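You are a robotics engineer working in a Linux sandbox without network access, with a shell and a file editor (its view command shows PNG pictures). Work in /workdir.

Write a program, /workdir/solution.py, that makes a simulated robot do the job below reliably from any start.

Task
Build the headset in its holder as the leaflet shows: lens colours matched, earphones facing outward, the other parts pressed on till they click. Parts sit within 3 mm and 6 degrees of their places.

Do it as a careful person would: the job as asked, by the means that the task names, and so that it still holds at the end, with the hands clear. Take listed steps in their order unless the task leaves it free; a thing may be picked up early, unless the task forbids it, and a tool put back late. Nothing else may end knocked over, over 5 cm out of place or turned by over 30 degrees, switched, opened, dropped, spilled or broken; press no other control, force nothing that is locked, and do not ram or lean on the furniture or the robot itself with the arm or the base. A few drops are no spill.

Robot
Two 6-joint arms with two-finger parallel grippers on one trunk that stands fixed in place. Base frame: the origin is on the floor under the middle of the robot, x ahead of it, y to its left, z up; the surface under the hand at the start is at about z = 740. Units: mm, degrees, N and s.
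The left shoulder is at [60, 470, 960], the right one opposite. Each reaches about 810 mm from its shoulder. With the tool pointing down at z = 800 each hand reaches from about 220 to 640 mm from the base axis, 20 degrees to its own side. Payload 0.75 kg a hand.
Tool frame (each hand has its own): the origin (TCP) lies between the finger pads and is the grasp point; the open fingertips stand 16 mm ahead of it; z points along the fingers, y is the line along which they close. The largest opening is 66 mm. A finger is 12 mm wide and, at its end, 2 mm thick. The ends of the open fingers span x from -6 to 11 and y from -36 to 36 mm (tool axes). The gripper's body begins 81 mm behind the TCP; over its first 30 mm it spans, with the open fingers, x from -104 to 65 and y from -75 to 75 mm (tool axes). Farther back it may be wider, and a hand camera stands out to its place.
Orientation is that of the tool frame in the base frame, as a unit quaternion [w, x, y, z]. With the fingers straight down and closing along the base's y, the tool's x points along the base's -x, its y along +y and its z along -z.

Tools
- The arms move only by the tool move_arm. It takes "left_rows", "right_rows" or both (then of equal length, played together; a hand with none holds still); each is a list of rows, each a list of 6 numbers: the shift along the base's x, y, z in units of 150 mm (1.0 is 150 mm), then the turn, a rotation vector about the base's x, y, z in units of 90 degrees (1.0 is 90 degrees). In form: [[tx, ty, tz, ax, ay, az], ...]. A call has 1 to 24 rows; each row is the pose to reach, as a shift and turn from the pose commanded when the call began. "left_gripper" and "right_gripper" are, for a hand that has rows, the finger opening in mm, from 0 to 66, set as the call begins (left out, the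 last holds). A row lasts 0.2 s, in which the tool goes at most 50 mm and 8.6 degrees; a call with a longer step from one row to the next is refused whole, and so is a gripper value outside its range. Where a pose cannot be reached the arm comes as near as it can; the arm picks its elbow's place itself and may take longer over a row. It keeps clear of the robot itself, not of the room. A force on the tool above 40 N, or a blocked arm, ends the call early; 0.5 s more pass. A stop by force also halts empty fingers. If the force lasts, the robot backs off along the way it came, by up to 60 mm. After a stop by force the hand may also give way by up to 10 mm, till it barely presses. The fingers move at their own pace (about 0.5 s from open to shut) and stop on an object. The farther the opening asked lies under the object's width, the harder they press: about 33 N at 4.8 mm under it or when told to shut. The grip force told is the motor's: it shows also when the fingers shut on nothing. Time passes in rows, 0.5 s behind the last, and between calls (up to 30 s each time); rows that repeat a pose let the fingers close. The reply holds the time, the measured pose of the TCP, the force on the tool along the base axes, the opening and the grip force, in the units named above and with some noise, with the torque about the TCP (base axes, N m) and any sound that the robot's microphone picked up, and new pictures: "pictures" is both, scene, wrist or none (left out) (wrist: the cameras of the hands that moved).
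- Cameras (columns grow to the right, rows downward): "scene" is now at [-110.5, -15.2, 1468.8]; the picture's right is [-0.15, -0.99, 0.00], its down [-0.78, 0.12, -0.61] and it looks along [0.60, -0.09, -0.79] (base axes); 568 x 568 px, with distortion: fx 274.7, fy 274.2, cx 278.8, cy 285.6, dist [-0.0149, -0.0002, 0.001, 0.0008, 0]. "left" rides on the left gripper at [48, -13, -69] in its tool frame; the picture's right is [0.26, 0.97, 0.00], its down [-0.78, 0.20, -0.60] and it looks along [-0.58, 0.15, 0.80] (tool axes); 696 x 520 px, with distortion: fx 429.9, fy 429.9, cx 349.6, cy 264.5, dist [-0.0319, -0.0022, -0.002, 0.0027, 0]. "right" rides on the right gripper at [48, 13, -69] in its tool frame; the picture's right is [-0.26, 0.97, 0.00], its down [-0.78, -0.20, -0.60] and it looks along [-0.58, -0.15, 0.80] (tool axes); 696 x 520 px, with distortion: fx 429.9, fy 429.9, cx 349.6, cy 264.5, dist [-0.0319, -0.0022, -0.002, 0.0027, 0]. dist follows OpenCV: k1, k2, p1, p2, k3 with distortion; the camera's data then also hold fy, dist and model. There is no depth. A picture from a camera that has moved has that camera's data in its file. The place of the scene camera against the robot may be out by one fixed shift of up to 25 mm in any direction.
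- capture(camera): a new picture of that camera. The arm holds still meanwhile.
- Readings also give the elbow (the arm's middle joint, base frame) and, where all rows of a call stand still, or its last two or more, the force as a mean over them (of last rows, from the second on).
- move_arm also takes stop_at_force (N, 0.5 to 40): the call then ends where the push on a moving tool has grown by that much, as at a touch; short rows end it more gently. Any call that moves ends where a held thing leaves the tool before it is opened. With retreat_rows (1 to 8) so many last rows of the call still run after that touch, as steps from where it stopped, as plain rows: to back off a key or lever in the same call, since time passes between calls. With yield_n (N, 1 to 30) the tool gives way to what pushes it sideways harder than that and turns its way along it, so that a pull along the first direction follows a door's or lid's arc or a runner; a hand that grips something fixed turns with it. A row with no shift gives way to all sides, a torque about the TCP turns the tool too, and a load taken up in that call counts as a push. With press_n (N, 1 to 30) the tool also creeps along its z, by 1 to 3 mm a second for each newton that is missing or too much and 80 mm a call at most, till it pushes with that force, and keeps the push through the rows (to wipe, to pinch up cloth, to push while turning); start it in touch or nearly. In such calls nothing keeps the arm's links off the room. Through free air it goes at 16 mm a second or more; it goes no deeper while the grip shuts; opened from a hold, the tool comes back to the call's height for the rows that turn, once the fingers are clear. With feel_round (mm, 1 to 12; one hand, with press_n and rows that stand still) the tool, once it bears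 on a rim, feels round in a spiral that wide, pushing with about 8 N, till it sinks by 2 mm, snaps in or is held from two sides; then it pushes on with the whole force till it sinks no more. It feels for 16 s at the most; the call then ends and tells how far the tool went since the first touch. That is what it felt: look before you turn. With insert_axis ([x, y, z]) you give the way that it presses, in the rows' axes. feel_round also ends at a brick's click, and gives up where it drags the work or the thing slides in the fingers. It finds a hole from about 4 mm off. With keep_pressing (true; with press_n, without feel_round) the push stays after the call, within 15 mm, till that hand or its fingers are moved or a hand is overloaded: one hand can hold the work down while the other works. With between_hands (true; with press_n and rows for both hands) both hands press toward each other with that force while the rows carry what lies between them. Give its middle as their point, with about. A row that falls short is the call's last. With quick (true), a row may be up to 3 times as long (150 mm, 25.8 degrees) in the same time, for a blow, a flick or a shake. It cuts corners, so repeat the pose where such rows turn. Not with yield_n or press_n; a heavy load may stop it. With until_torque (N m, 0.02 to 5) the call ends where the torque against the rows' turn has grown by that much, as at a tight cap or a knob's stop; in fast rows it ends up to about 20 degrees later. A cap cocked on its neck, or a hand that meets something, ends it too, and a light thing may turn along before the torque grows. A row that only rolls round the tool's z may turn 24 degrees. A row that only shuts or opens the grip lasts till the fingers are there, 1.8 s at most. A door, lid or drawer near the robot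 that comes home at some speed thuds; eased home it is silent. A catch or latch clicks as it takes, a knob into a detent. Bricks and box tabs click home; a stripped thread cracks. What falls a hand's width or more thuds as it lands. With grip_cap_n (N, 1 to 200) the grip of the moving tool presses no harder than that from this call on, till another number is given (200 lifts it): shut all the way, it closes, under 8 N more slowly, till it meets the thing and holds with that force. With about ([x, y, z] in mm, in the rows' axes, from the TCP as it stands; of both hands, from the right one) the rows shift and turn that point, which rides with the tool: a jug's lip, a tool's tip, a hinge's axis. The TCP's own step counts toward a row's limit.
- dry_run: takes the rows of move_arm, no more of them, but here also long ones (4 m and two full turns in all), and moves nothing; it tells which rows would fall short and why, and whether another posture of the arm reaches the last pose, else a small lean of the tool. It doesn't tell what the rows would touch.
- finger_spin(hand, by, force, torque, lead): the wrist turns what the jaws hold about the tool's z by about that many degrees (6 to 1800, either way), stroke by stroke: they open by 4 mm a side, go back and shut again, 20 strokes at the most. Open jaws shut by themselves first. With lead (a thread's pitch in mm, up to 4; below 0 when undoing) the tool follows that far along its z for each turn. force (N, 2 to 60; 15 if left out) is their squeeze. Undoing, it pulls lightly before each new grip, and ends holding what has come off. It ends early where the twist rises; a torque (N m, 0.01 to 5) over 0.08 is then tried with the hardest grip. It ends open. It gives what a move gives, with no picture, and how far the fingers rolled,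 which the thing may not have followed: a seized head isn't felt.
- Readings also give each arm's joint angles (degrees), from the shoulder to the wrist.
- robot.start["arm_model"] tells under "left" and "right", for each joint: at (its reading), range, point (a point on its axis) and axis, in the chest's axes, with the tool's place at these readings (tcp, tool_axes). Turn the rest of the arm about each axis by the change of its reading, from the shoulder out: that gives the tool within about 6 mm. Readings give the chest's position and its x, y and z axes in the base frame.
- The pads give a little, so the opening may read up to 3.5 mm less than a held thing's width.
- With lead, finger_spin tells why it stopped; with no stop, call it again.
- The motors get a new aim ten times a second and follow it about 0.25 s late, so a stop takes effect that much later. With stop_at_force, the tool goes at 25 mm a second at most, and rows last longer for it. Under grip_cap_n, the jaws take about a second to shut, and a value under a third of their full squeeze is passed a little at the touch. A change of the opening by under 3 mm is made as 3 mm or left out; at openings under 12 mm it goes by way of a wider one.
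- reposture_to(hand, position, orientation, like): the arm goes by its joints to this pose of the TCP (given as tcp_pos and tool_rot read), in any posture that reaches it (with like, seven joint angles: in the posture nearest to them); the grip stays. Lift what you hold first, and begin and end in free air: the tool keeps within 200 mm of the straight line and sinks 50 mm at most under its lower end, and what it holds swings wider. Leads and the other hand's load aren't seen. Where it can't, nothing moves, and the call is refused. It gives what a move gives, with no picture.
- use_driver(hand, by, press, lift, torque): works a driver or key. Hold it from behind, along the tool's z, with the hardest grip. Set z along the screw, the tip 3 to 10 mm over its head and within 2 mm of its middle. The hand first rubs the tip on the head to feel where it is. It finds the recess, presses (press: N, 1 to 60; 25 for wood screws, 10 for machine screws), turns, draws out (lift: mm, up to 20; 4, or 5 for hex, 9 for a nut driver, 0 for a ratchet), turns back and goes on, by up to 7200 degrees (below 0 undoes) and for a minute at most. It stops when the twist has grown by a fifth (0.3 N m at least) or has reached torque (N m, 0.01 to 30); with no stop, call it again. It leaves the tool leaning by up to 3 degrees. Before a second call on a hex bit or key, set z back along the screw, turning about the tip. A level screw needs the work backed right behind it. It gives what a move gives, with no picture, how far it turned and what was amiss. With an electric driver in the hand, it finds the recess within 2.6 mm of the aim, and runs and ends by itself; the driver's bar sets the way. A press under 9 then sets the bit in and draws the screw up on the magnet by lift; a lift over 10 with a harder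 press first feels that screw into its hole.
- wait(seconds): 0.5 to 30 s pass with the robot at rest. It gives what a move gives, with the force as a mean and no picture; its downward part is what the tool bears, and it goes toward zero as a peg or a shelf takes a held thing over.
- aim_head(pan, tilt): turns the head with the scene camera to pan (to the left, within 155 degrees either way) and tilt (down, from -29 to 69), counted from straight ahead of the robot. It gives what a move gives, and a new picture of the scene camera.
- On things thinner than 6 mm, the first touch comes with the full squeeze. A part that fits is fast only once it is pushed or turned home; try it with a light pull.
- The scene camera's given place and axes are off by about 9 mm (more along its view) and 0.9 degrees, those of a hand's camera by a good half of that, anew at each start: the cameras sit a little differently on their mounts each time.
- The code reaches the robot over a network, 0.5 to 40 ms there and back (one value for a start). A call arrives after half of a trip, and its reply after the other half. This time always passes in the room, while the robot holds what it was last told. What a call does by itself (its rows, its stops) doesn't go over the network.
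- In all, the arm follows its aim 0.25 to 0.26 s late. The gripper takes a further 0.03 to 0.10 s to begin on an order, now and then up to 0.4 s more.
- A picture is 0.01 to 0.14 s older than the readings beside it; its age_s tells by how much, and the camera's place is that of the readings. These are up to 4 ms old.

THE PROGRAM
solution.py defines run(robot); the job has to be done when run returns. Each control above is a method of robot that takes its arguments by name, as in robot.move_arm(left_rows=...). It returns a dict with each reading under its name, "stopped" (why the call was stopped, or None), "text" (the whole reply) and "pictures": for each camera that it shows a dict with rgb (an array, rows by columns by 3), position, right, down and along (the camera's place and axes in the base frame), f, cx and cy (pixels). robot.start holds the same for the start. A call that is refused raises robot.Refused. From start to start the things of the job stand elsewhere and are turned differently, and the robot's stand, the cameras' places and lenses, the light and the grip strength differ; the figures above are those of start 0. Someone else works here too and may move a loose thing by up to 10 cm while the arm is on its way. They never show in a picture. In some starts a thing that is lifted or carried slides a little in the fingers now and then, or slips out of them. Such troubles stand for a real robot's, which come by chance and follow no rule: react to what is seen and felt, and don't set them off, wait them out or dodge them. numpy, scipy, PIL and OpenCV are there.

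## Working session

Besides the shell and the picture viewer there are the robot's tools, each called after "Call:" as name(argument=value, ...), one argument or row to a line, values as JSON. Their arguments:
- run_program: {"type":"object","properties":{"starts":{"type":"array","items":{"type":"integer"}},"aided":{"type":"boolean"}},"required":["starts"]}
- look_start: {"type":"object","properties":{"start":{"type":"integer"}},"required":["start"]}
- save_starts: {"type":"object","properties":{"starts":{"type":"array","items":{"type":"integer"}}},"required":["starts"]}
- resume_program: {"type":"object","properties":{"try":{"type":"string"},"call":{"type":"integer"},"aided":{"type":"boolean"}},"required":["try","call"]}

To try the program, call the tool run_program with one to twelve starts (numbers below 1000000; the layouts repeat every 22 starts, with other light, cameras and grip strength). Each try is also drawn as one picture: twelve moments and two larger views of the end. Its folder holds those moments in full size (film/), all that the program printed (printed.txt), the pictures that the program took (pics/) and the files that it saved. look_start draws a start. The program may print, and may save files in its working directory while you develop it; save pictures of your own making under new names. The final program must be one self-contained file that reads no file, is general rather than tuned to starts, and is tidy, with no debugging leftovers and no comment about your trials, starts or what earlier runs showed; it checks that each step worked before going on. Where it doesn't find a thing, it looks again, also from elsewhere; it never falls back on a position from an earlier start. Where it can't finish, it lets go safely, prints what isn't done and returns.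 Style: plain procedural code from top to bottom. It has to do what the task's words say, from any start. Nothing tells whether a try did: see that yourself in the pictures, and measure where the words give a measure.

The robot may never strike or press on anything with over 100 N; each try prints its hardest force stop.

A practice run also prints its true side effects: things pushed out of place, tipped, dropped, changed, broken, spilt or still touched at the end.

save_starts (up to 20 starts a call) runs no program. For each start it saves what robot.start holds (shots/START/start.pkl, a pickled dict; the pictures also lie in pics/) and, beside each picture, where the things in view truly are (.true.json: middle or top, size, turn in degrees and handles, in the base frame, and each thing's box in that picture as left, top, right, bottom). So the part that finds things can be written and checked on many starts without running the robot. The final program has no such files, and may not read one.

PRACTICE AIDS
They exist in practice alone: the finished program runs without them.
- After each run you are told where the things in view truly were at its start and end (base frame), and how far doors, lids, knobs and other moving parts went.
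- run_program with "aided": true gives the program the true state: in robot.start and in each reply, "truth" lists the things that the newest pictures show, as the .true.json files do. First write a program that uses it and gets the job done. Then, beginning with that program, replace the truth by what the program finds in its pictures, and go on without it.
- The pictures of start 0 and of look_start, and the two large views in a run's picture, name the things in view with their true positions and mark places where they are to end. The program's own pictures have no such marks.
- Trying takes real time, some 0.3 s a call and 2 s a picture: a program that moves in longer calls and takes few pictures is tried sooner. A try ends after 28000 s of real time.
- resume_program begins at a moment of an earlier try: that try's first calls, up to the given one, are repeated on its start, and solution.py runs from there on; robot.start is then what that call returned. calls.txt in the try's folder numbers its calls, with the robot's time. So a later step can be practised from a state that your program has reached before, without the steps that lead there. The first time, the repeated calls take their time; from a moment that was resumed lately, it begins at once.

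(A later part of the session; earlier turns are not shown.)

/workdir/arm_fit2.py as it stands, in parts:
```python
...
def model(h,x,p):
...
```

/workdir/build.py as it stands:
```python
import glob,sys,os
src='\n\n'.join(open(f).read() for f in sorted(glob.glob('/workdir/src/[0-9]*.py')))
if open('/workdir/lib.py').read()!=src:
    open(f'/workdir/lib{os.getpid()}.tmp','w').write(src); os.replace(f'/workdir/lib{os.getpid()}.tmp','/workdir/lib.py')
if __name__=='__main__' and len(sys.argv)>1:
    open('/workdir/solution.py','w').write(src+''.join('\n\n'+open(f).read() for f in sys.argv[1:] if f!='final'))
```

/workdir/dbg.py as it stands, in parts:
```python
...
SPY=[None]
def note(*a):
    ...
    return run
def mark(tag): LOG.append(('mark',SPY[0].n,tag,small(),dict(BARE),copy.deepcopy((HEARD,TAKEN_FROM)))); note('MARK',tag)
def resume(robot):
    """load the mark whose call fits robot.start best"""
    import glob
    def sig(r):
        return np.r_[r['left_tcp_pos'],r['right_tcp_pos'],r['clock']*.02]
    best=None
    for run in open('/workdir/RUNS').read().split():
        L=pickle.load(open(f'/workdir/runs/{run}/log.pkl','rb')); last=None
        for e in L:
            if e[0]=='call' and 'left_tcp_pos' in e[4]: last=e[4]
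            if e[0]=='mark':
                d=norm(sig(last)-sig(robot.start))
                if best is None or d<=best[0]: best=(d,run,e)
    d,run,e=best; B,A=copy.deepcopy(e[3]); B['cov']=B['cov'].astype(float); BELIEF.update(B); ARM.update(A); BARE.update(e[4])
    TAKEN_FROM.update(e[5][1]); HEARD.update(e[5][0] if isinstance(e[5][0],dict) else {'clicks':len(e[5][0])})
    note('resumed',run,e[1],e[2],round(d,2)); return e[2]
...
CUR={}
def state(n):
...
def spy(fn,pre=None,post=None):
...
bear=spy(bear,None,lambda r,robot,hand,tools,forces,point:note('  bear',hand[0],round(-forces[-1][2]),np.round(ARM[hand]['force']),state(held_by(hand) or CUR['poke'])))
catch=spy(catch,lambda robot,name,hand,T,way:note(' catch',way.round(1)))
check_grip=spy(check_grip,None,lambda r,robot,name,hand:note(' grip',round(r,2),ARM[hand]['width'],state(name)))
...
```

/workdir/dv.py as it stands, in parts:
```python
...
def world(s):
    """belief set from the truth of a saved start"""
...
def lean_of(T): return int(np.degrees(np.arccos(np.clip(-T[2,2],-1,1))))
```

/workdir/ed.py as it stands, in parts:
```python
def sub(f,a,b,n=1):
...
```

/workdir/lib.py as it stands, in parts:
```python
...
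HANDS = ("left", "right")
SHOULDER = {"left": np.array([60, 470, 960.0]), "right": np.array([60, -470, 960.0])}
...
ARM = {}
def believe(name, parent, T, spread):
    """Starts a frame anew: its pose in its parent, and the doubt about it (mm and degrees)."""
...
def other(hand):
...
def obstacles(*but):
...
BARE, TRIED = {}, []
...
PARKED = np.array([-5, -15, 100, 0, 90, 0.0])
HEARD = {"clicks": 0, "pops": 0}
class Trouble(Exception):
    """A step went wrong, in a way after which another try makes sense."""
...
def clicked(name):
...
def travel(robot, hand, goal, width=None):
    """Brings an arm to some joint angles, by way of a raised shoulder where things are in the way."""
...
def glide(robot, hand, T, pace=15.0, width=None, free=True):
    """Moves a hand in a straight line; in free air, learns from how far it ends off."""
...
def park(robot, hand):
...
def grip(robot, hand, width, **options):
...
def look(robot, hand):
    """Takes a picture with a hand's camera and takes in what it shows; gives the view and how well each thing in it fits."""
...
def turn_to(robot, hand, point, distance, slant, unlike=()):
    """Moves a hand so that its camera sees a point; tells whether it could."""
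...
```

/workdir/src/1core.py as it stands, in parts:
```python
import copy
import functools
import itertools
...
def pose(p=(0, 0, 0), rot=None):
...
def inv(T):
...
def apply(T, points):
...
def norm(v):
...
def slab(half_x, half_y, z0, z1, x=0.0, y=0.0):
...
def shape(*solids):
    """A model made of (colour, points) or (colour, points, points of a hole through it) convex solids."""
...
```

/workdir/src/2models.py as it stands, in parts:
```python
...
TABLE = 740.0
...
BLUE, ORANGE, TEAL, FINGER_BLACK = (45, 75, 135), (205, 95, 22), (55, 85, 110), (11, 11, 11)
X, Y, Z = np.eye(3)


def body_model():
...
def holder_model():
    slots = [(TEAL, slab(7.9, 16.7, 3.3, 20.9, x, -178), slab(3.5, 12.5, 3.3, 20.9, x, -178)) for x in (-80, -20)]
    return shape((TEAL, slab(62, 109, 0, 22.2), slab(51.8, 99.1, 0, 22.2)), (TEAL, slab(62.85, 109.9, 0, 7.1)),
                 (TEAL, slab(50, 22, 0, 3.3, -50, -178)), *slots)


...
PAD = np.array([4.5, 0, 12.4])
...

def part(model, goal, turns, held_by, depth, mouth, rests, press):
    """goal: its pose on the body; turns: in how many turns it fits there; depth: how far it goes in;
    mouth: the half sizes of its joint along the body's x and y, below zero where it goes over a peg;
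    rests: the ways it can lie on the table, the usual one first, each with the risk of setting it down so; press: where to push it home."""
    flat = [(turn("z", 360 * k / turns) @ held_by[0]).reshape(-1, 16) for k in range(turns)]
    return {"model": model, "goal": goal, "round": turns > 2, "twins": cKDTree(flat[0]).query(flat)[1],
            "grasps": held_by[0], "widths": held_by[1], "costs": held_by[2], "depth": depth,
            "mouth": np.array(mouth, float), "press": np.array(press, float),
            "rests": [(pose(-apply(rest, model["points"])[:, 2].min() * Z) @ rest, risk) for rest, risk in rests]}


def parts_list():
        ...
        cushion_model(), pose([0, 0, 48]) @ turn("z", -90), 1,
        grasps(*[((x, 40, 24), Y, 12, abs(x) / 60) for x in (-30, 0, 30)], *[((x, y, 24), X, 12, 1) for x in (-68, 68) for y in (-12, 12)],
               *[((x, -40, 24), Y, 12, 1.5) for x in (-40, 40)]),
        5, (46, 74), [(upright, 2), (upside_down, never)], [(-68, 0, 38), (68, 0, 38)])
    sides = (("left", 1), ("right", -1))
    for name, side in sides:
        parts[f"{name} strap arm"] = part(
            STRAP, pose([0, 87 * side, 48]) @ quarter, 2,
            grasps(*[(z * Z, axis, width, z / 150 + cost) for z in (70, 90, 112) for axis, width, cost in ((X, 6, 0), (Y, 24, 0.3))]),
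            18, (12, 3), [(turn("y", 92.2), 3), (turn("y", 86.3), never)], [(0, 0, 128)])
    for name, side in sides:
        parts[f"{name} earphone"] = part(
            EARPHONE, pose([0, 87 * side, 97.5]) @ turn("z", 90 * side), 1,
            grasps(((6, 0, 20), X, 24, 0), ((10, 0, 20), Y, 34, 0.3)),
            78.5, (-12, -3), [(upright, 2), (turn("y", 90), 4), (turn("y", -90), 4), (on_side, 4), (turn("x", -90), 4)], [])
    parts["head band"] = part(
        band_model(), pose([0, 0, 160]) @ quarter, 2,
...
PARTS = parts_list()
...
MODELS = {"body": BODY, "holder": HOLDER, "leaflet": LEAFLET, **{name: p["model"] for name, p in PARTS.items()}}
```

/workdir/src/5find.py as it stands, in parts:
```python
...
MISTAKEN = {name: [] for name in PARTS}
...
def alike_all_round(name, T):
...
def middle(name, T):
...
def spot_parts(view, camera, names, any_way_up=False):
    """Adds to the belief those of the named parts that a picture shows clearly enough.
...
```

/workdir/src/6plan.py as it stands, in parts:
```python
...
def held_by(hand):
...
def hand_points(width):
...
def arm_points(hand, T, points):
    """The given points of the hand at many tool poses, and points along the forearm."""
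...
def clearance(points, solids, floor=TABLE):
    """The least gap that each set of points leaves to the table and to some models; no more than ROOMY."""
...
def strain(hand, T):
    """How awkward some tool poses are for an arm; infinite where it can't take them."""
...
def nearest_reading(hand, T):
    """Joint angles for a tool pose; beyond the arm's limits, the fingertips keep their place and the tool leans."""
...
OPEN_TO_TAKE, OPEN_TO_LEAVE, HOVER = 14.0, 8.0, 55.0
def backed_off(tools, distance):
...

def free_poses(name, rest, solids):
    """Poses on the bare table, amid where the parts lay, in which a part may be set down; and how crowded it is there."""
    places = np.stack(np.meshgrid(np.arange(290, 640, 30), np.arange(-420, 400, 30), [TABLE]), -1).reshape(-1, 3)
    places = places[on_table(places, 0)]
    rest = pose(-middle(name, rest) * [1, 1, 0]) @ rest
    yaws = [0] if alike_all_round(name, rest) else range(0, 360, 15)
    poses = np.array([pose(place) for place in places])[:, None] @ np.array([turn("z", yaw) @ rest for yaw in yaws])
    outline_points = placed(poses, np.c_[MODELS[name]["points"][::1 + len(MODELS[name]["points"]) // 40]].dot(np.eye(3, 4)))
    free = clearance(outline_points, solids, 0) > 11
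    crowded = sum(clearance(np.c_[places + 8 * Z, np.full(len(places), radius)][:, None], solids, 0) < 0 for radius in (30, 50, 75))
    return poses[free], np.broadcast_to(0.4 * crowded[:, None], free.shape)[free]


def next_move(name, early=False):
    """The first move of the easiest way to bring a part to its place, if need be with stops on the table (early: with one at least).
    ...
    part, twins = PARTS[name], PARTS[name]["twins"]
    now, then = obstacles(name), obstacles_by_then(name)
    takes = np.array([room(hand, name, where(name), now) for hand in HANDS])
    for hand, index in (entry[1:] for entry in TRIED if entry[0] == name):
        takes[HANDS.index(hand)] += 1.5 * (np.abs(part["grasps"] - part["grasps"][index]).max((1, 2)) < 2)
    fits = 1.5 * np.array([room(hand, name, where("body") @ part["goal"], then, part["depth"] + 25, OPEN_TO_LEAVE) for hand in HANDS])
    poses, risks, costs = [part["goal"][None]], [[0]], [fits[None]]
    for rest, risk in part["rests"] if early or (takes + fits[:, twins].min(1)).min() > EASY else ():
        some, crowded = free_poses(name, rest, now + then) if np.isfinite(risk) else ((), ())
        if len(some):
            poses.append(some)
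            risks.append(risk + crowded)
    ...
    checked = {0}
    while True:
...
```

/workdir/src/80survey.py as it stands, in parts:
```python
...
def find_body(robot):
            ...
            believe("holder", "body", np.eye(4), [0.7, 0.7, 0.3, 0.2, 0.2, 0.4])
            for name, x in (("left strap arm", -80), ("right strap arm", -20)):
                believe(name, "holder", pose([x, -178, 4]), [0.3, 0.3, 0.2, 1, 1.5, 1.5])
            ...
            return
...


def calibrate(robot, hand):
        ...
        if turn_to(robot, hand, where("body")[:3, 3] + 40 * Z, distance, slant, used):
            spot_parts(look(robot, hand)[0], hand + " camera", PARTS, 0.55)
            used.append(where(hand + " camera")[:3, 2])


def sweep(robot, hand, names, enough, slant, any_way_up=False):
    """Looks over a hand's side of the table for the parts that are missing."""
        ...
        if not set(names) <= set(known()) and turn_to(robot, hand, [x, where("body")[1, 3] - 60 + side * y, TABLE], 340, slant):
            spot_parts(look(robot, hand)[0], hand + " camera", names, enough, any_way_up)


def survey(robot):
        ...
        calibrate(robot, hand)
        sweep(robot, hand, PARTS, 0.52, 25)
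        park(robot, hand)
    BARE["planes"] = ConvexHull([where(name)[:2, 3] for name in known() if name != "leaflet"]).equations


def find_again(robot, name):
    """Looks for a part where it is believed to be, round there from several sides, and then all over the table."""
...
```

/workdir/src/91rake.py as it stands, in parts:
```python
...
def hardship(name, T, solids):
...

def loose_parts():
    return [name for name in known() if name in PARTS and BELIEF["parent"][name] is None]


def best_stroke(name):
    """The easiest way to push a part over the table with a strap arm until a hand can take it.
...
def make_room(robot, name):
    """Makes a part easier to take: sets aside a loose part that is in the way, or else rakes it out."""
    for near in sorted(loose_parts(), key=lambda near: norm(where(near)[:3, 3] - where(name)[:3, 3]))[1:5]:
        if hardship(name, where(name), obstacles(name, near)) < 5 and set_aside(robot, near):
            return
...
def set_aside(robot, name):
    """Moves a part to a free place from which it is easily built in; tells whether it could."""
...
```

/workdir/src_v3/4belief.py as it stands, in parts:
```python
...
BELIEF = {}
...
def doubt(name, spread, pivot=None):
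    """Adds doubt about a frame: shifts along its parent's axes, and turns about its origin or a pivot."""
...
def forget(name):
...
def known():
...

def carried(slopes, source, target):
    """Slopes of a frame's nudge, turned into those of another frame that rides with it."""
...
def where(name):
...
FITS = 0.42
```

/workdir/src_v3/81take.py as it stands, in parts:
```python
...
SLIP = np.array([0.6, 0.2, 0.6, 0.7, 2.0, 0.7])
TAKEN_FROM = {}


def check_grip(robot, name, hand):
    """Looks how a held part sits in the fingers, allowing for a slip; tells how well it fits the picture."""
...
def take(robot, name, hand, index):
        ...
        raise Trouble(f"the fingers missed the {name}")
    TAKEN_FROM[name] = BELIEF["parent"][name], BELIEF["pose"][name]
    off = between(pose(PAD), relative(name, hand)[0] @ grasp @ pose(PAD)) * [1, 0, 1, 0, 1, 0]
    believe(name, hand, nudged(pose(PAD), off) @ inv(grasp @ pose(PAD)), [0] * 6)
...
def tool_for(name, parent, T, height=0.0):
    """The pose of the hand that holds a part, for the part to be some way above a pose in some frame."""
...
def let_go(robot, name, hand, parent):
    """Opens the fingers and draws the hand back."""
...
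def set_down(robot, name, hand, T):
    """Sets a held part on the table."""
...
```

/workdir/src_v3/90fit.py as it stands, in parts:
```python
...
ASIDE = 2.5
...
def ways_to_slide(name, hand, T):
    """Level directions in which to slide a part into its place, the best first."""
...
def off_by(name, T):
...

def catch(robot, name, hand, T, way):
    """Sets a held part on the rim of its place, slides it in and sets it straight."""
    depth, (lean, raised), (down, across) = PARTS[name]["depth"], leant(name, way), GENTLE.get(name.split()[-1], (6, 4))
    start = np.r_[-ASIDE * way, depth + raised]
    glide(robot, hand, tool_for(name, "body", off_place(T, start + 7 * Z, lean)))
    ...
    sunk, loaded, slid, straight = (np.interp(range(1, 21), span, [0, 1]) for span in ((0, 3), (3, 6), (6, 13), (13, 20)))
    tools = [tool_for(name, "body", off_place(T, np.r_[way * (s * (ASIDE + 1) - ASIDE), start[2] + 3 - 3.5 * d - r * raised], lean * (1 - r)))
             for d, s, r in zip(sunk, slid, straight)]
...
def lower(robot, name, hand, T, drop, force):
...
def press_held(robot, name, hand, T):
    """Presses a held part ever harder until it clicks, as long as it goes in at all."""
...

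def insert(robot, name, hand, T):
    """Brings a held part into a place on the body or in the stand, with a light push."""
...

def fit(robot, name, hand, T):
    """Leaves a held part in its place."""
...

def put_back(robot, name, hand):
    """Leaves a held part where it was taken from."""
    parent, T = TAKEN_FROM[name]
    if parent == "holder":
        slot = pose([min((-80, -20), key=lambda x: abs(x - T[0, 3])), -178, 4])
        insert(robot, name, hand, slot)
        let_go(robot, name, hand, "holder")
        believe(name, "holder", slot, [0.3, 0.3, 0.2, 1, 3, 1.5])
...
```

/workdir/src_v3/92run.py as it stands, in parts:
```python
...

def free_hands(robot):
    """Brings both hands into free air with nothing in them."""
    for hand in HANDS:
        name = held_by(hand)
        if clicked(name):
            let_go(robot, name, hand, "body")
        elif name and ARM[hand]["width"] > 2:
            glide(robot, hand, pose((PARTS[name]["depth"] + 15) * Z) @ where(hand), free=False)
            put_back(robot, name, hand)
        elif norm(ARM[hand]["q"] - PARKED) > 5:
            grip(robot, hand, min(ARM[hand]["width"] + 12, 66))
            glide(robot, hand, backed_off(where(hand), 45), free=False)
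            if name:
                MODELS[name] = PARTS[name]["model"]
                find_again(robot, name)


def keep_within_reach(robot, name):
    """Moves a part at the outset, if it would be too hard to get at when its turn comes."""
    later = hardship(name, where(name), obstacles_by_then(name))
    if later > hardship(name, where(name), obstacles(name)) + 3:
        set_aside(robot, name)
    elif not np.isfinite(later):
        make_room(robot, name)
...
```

```bash
cd /workdir; export OMP_NUM_THREADS=1; cat > /tmp/p2.py <<'E'
from ed import sub
s=open('src/80survey.py').read()
a=s.index('def find_again')
s=s[:a]+'''def look_round(robot, name, place):
    """Looks at a place from several sides until a part has shown clearly from near by; tells whether it has."""
    for hand in sorted(HANDS, key=lambda hand: norm(place - SHOULDER[hand])):
        used = []
        park(robot, other(hand))
        for count, slant in enumerate((15, 40, 25, 35, 15)):
            near = count > 0 and name in known()
            place = middle(name, where(name)) if name in known() else place
            if count > 2 and not near or not turn_to(robot, hand, place, 200 if near else 280, slant, used[-2:]):
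                continue
            used.append(where(hand + " camera")[:3, 2])
            loose = name in loose_parts()
            if name in known():
                doubt(name, [3, 3, 0, 0, 0, 4 * (not alike_all_round(name, where(name)))] if loose else [1.5] * 3 + [2] * 3)
            view, fits = look(robot, hand)
            if near and fits.get(name, 0) > (0.5 if loose else FITS):
                return True
            if loose and fits.get(name, 1) < 0.5:
                forget(name)
            if name not in known():
                spot_parts(view, hand + " camera", [name], True)
    return False


def find_again(robot, name):
    """Looks for a part where it is believed to be, then round there, and then all over the table."""
    place = middle(name, where(name)) if name in known() else apply(where("body"), [120, 0, 10])
    if BELIEF["parent"].get(name) in HANDS:
        place[2] = TABLE
        forget(name)
    if look_round(robot, name, place):
        return
    for slant, hand in itertools.product((15, 45, 30), HANDS):
        forget(name)
        park(robot, other(hand))
        sweep(robot, hand, [name], slant, True)
        if name in known():
            place = middle(name, where(name))
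            if look_round(robot, name, place):
                return
            MISTAKEN[name].append(place)
    forget(name)
    raise Trouble(f"the {name} isn't to be seen")
'''
s=s.replace('''hand + " camera", PARTS, 0.55)''','''hand + " camera", PARTS)''').replace("def sweep(robot, hand, names, enough, slant, any_way_up=False)","def sweep(robot, hand, names, slant, any_way_up=False)")
s=s.replace('names, enough, any_way_up)','names, any_way_up)').replace('sweep(robot, hand, PARTS, 0.52, 25)','sweep(robot, hand, PARTS, 25)')
s=s.replace('''        park(robot, hand)
    BARE''','''        park(robot, hand)
    for name in PARTS:
        if name not in known():
            find_again(robot, name)
    BARE''')
open('src/80survey.py','w').write(s)
sub('91rake.py','''def loose_parts():
    return [name for name in known() if name in PARTS and BELIEF["parent"][name] is None]


''','')
sub('4belief.py','''def carried(''','''def loose_parts():
    return [name for name in known() if name in PARTS and BELIEF["parent"][name] is None]


def carried(''')
sub('91rake.py','''    for near in sorted(loose_parts(), key=lambda near: norm(where(near)[:3, 3] - where(name)[:3, 3]))[1:5]:
        if hardship(name, where(name), obstacles(name, near)) < 5 and set_aside(robot, near):''','''    hard = hardship(name, where(name), obstacles(name))
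    for near in sorted(loose_parts(), key=lambda near: norm(where(near)[:3, 3] - where(name)[:3, 3]))[1:5]:
        if hardship(name, where(name), obstacles(name, near)) < min(6, hard - 1) and set_aside(robot, near):''')
sub('2models.py','for z in (70, 90, 112)','for z in (70, 90)')
E
python3 /tmp/p2.py; python3 build.py; cat t_plan.py; cat t_hard2.py
```

```text
from dv import *
import sys
def do(n,early=False):
    o=n.replace('lens ','').replace('strap ','')[:11]+':'
    for k in range(4):
        cost,hand,i,par,T=next_move(n,early)
        if not np.isfinite(cost):
            o+=' FAIL@'+str(middle(n,where(n))[:2].round())
            if not early: believe(n,'body',PARTS[n]['goal'],[0]*6)
            break
        a=lean_of(where(n)@PARTS[n]['grasps'][i]); believe(n,par,T,[0]*6); b=lean_of(where(n)@PARTS[n]['grasps'][i])
        o+=f" {hand[0]}{cost:.0f}({a},{b})"+('' if par else '>')
        if par or early: break
    return o if '>' in o or 'FAIL' in o or cost>4.5 else ''
for s in map(int,sys.argv[1:]):
    miss=world(s); out=[]; t0=time.time()
    for j,n in enumerate(PARTS):
        if n in miss: believe(n,'body',PARTS[n]['goal'],[0]*6); continue
        for m in list(PARTS)[j+1:]:
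            if m not in miss and where(m)[0,3]>where('body')[0,3]-30 and gets_walled_in(m): out.append('EARLY '+do(m,True))
        out.append(do(n))
    print(s,where('body')[:2,3],f'{time.time()-t0:.0f}s','miss',len(miss),' | '.join(o for o in out if o),flush=True)
from dv import *
import sys
for s in range(22):
    world(s); B=where('body')[:3,3]
    for n in PARTS:
        if n not in known(): print(s,'missing',n); continue
        now=[room(h,n,where(n),obstacles(n)).min() for h in HANDS]; later=[room(h,n,where(n),obstacles_by_then(n)).min() for h in HANDS]
        if min(later)>5 or min(now)>5:
            c=centre(n); 
            print(s,B[:2],n,(c-B)[:2].round(0),'now',np.round(now,1),'later',np.round(later,1),'dist',[int(norm((c-SHOULDER[h])[:2])) for h in HANDS], 'leaflet',(where('leaflet')[:2,3]-B[:2]).round(0))
```

```bash
cd /workdir; export OMP_NUM_THREADS=1; cat > /tmp/p3.py <<'E'
from ed import sub
sub('6plan.py','''def free_poses(name, rest, solids):''','''def free_poses(name, rest, solids, yaws=range(0, 360, 15)):''')
sub('6plan.py','''    yaws = [0] if alike_all_round(name, rest) else range(0, 360, 15)
''','')
sub('6plan.py','''        some, crowded = free_poses(name, rest, now + then) if np.isfinite(risk) else ((), ())
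''','''        yaws = [0] if alike_all_round(name, rest) else range(0, 360, 15)
        some, crowded = free_poses(name, rest, now + then, yaws) if np.isfinite(risk) else ((), ())
''')
sub('6plan.py','''np.c_[MODELS[name]["points"][::1 + len(MODELS[name]["points"]) // 40]].dot(np.eye(3, 4))''','''MODELS[name]["points"][::1 + len(MODELS[name]["points"]) // 40] @ np.eye(3, 4)''')
sub('2models.py','''            "rests": [(pose(-apply(rest, model["points"])[:, 2].min() * Z) @ rest, risk) for rest, risk in rests]}
''','''            "rests": [(standing(model, rest), risk) for rest, risk in rests]}
''')
sub('2models.py','''def part(model,''','''def standing(model, T):
    """A pose turned as T, in which a model's lowest point is at height zero."""
    return pose(-(model["points"] @ T[2, :3]).min() * Z, T[:3, :3])


def part(model,''')
s=open('src/81take.py').read()
s+='''

def get_rid_of(robot, name, hand):
    """Sets a held part on the bare table in a way that the grip allows: at rest if it can, else as it hangs."""
    solids, best = obstacles(name), (np.inf, None)
    for rest, risk in PARTS[name]["rests"] + [(standing(MODELS[name], where(name)), np.inf)]:
        poses, crowded = free_poses(name, rest, solids)
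        if len(poses):
            tools = poses @ inv(BELIEF["pose"][name])
            gaps = clearance(arm_points(hand, tools, hand_points(ARM[hand]["width"] + OPEN_TO_LEAVE)), solids, TABLE - 3)
            cost = min(risk, 10) + crowded + strain(hand, tools) + strain(hand, pose(35 * Z) @ tools) + np.where(gaps > 1.5, 1 - tools[:, 2, 2] ** 2, np.inf)
            best = min(best, (cost.min(), poses[cost.argmin()]), key=first)
    if best[1] is None:
        raise Trouble(f"there is no place to leave the {name}")
    set_down(robot, name, hand, best[1])
'''
open('src/81take.py','w').write(s)
s=open('src/90fit.py').read()
a=s.index('def insert'); b=s.index('def fit(')
s=s[:a]+'''def look_from_beside(robot, name, hand):
    """Has the other hand's camera see from two sides how a held part hangs."""
    watcher, used = other(hand), [where(hand + " camera")[:3, 2]]
    doubt(name, 1.5 * SLIP, PAD)
    for _ in range(2):
        if turn_to(robot, watcher, where(name)[:3, 3], 240, 60, used):
            look(robot, watcher)
            used.append(where(watcher + " camera")[:3, 2])
    park(robot, watcher)


def insert(robot, name, hand, T):
    """Brings a held part into a place on the body or in the stand, with a light push."""
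    depth = PARTS[name]["depth"]
    travel(robot, hand, nearest_reading(hand, tool_for(name, "body", T, depth + 25)))
    check_grip(robot, name, hand)
    for way, aside in zip(ways_to_slide(name, hand, T)[[0, 1, 0, 2]], (ASIDE, ASIDE + 0.5, ASIDE + 1.5, ASIDE + 1)):
        if not np.isfinite(strain(hand, tool_for(name, "body", T, depth))):
            break
        if aside > ASIDE:
            look_from_beside(robot, name, hand)
        catch(robot, name, hand, T, way, aside)
        lower(robot, name, hand, T, max(off_by(name, T)[2] - depth + 2, 2), 7)
        if depth > 10 and off_by(name, T)[2] < depth - 2:
            lower(robot, name, hand, T, off_by(name, T)[2] - 3, 4)
        if T[2, 3] > 40 and len(PARTS[name]["press"]) == 1:
            press_held(robot, name, hand, T)
        else:
            lower(robot, name, hand, T, 2, 6)
        check_grip(robot, name, hand)
        if clicked(name) or off_by(name, T)[2] < 3.5:
            return
        glide(robot, hand, tool_for(name, "body", T, depth + 12), free=False)
        check_grip(robot, name, hand)
    raise Trouble(f"the {name} doesn't go in")


'''+s[b:]
s=s.replace("def catch(robot, name, hand, T, way):","def catch(robot, name, hand, T, way, aside):").replace("start = np.r_[-ASIDE * way,","start = np.r_[-aside * way,").replace("(s * (ASIDE + 1) - ASIDE)","(s * (aside + 1) - aside)")
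a=s.index('def put_back')
s=s[:a]+'''def put_back(robot, name, hand):
    """Puts a held strap arm back into its slot in the stand."""
    slot = pose([SLOTS[name], -178, 4])
    insert(robot, name, hand, slot)
    let_go(robot, name, hand, "holder")
    believe(name, "holder", slot, [0.3, 0.3, 0.2, 1, 3, 1.5])
'''
open('src/90fit.py','w').write(s)
sub('81take.py','''TAKEN_FROM = {}
''','')
sub('81take.py','''    TAKEN_FROM[name] = BELIEF["parent"][name], BELIEF["pose"][name]
''','')
sub('2models.py','''for x in (-80, -20)]
    return shape((TEAL, slab(62''','''for x in SLOTS.values()]
    return shape((TEAL, slab(62''')
sub('2models.py','''X, Y, Z = np.eye(3)
''','''X, Y, Z = np.eye(3)
SLOTS = {"left strap arm": -80, "right strap arm": -20}
''')
sub('80survey.py','''in (("left strap arm", -80), ("right strap arm", -20)):''','in SLOTS.items():')
s=open('src/92run.py').read()
a=s.index('def free_hands'); b=s.index('def keep_within')
s=s[:a]+'''def free_hands(robot):
    """Brings both hands into free air with nothing in them."""
    for hand in HANDS:
        name = held_by(hand)
        grip(robot, hand, None)
        if clicked(name):
            let_go(robot, name, hand, "body")
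        elif name and ARM[hand]["width"] > 2:
            glide(robot, hand, pose((PARTS[name]["depth"] + 15) * Z) @ where(hand), free=False)
            with contextlib.suppress(Trouble):
                if name in SLOTS:
                    put_back(robot, name, hand)
            if held_by(hand):
                get_rid_of(robot, name, hand)
        elif norm(ARM[hand]["q"] - PARKED) > 5:
            grip(robot, hand, min(ARM[hand]["width"] + 12, 66))
            glide(robot, hand, backed_off(where(hand), 45), free=False)
            if name:
                MODELS[name] = PARTS[name]["model"]
                find_again(robot, name)


'''+s[b:]
open('src/92run.py','w').write(s)
sub('1core.py','import copy\n','import contextlib\nimport copy\n')
sub('/workdir/dbg.py','copy.deepcopy((HEARD,TAKEN_FROM))','copy.deepcopy((HEARD,{}))')
sub('/workdir/dbg.py','TAKEN_FROM.update(e[5][1]); ','')
sub('/workdir/dbg.py',"lambda robot,name,hand,T,way:note(' catch',way.round(1)))","lambda robot,name,hand,T,way,aside:note(' catch',way.round(1)))\nlook_from_beside=spy(look_from_beside,None,lambda r,robot,name,hand:note(' BESIDE',state(name)))\nget_rid_of=spy(get_rid_of,lambda robot,name,hand:(CUR.clear(),note('GET RID',name)))")
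E
python3 /tmp/p3.py; python3 build.py; cat > t_plan.py <<'E'
from dv import *
import sys
def do(n,early=False):
    o=n.replace('lens ','').replace('strap ','')[:11]+':'
    for k in range(4):
        cost,hand,i,par,T=next_move(n,early)
        if not np.isfinite(cost):
            o+=' FAIL@'+str(middle(n,where(n))[:2].round())
            if not early: believe(n,'body',PARTS[n]['goal'],[0]*6)
            break
        a=lean_of(where(n)@PARTS[n]['grasps'][i]); believe(n,par,T,[0]*6); b=lean_of(where(n)@PARTS[n]['grasps'][i])
        o+=f" {hand[0]}{cost:.1f}({a},{b})"+(f"z{apply(PARTS[n]['grasps'][i],PAD)[2]:.0f}w{PARTS[n]['widths'][i]:.0f}" if 'arm' in n else '')+('' if par else '>')
        if par or early: break
    return o
for s in map(int,sys.argv[2:]):
    miss=world(s); out=[]; t0=time.time()
    for j,n in enumerate(PARTS):
        if n in miss or sys.argv[1] not in n: believe(n,'body',PARTS[n]['goal'],[0]*6); continue
        out.append(do(n))
    print(s,where('body')[:2,3],f'{time.time()-t0:.0f}s','miss',len(miss),' | '.join(o for o in out if o),flush=True)
E
(python3 t_plan.py arm 0 1 2 3 4 5 6 7 8 9 10 > /tmp/a & python3 t_plan.py arm 11 12 13 14 15 16 17 18 19 20 21 >/tmp/b; wait); cat /tmp/a /tmp/b
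```

```text
0 [ 447. -115.] 0s miss 0 left arm: r1.2(22,22)z70w6 | right arm: r0.6(0,0)z70w6
1 [547.  85.] 0s miss 0 left arm: l3.6(44,44)z90w6 | right arm: r3.8(45,45)z70w6
2 [ 497. -115.] 0s miss 0 left arm: r1.8(29,29)z70w6 | right arm: r0.6(0,0)z70w6
3 [497. -65.] 0s miss 0 left arm: r3.4(37,37)z70w24 | right arm: r0.7(7,7)z70w6
4 [597.  35.] 4s miss 0 left arm: r11.7(90,2)z70w24> l5.4(32,59)z70w24 | right arm: r3.5(45,45)z70w6
5 [497.  35.] 0s miss 0 left arm: l3.9(44,44)z90w6 | right arm: r1.4(22,22)z70w6
6 [547.  35.] 0s miss 0 left arm: l8.2(67,67)z90w6 | right arm: r2.2(37,37)z70w6
7 [497.  35.] 0s miss 0 left arm: l3.9(44,44)z90w6 | right arm: r1.4(22,22)z70w6
8 [497.  35.] 0s miss 0 left arm: l3.9(44,44)z90w6 | right arm: r1.4(22,22)z70w6
9 [497.  35.] 0s miss 0 left arm: l3.9(44,44)z90w6 | right arm: r1.4(22,22)z70w6
10 [ 497. -115.] 0s miss 0 left arm: r1.8(29,29)z70w6 | right arm: r0.6(0,0)z70w6
11 [ 547. -115.] 0s miss 0 left arm: r2.8(37,37)z70w6 | right arm: r0.7(7,7)z70w6
12 [547.  35.] 1s miss 0 left arm: l8.2(67,67)z90w6 | right arm: r2.2(37,37)z70w6
13 [497. -65.] 0s miss 0 left arm: r3.4(37,37)z70w24 | right arm: r0.7(7,7)z70w6
14 [547. -15.] 5s miss 0 left arm: r11.3(67,24)z70w24> l4.3(2,90)z70w24 | right arm: r1.4(22,22)z70w6
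15 [547. -15.] 4s miss 0 left arm: r11.3(67,24)z70w24> l4.3(2,90)z70w24 | right arm: r1.4(22,22)z70w6
16 [497.  35.] 0s miss 0 left arm: l3.9(44,44)z90w6 | right arm: r1.4(22,22)z70w6
17 [497. -65.] 0s miss 0 left arm: r3.4(37,37)z70w24 | right arm: r0.7(7,7)z70w6
18 [497.  85.] 0s miss 0 left arm: l2.3(37,37)z70w6 | right arm: r2.5(37,37)z70w6
19 [497. -15.] 0s miss 0 left arm: r5.0(44,44)z70w24 | right arm: r0.9(14,14)z70w6
20 [547. -15.] 7s miss 0 left arm: r11.3(67,24)z70w24> l4.3(2,90)z70w24 | right arm: r1.4(22,22)z70w6
21 [497. -65.] 0s miss 0 left arm: r3.4(37,37)z70w24 | right arm: r0.7(7,7)z70w6
```

```bash
cd /workdir; export OMP_NUM_THREADS=1; /usr/bin/time -v python3 t_plan.py "" 4 2>&1 | grep -E 'miss|Maximum res|Elapsed' ; python3 -c "
import resource,runpy,sys
sys.argv=['t_plan.py','','4']; runpy.run_path('t_plan.py'); print(resource.getrusage(resource.RUSAGE_SELF).ru_maxrss/1e3)"; free -m
```

```text
4 [597.  35.] 19s miss 0 nose guard: r10.8(37,52)> l6.5(37,37) | blue barrel: l3.4(30,30) | orange barr: l5.3(45,45) | blue ring: l5.9(45,45) | orange ring: l5.5(44,44) | face cushio: l6.3(30,30) | left arm: r11.7(90,2)z70w24> l5.4(32,59)z70w24 | right arm: r3.5(45,45)z70w6 | left earpho: r4.7(0,0)> l2.7(30,30) | right earph: l6.3(14,14)> r4.0(45,45) | head band: r8.5(37,37)> l3.0(7,90) | dial: r9.2(37,37)> l5.4(45,45)
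300.796
               total        used        free      shared  buff/cache   available
Mem:            3984         360        3379          13         474        3624
Swap:              0           0           0
```

```bash
cd /workdir; cat > dbg2.py <<'E'
_ways=ways_to_slide
def ways_to_slide(name,hand,T):
    if name in('left strap arm','strap dial') and T[2,3]>40: look_from_beside(SPY[0],name,hand)
    return _ways(name,hand,T)
E
python3 build.py dbg.py dbg2.py; python3 -c "import ast;ast.parse(open('solution.py').read())"; python3 -m pyflakes lib.py 2>&1 | head
```

```text
python3.13: No module named pyflakes
```

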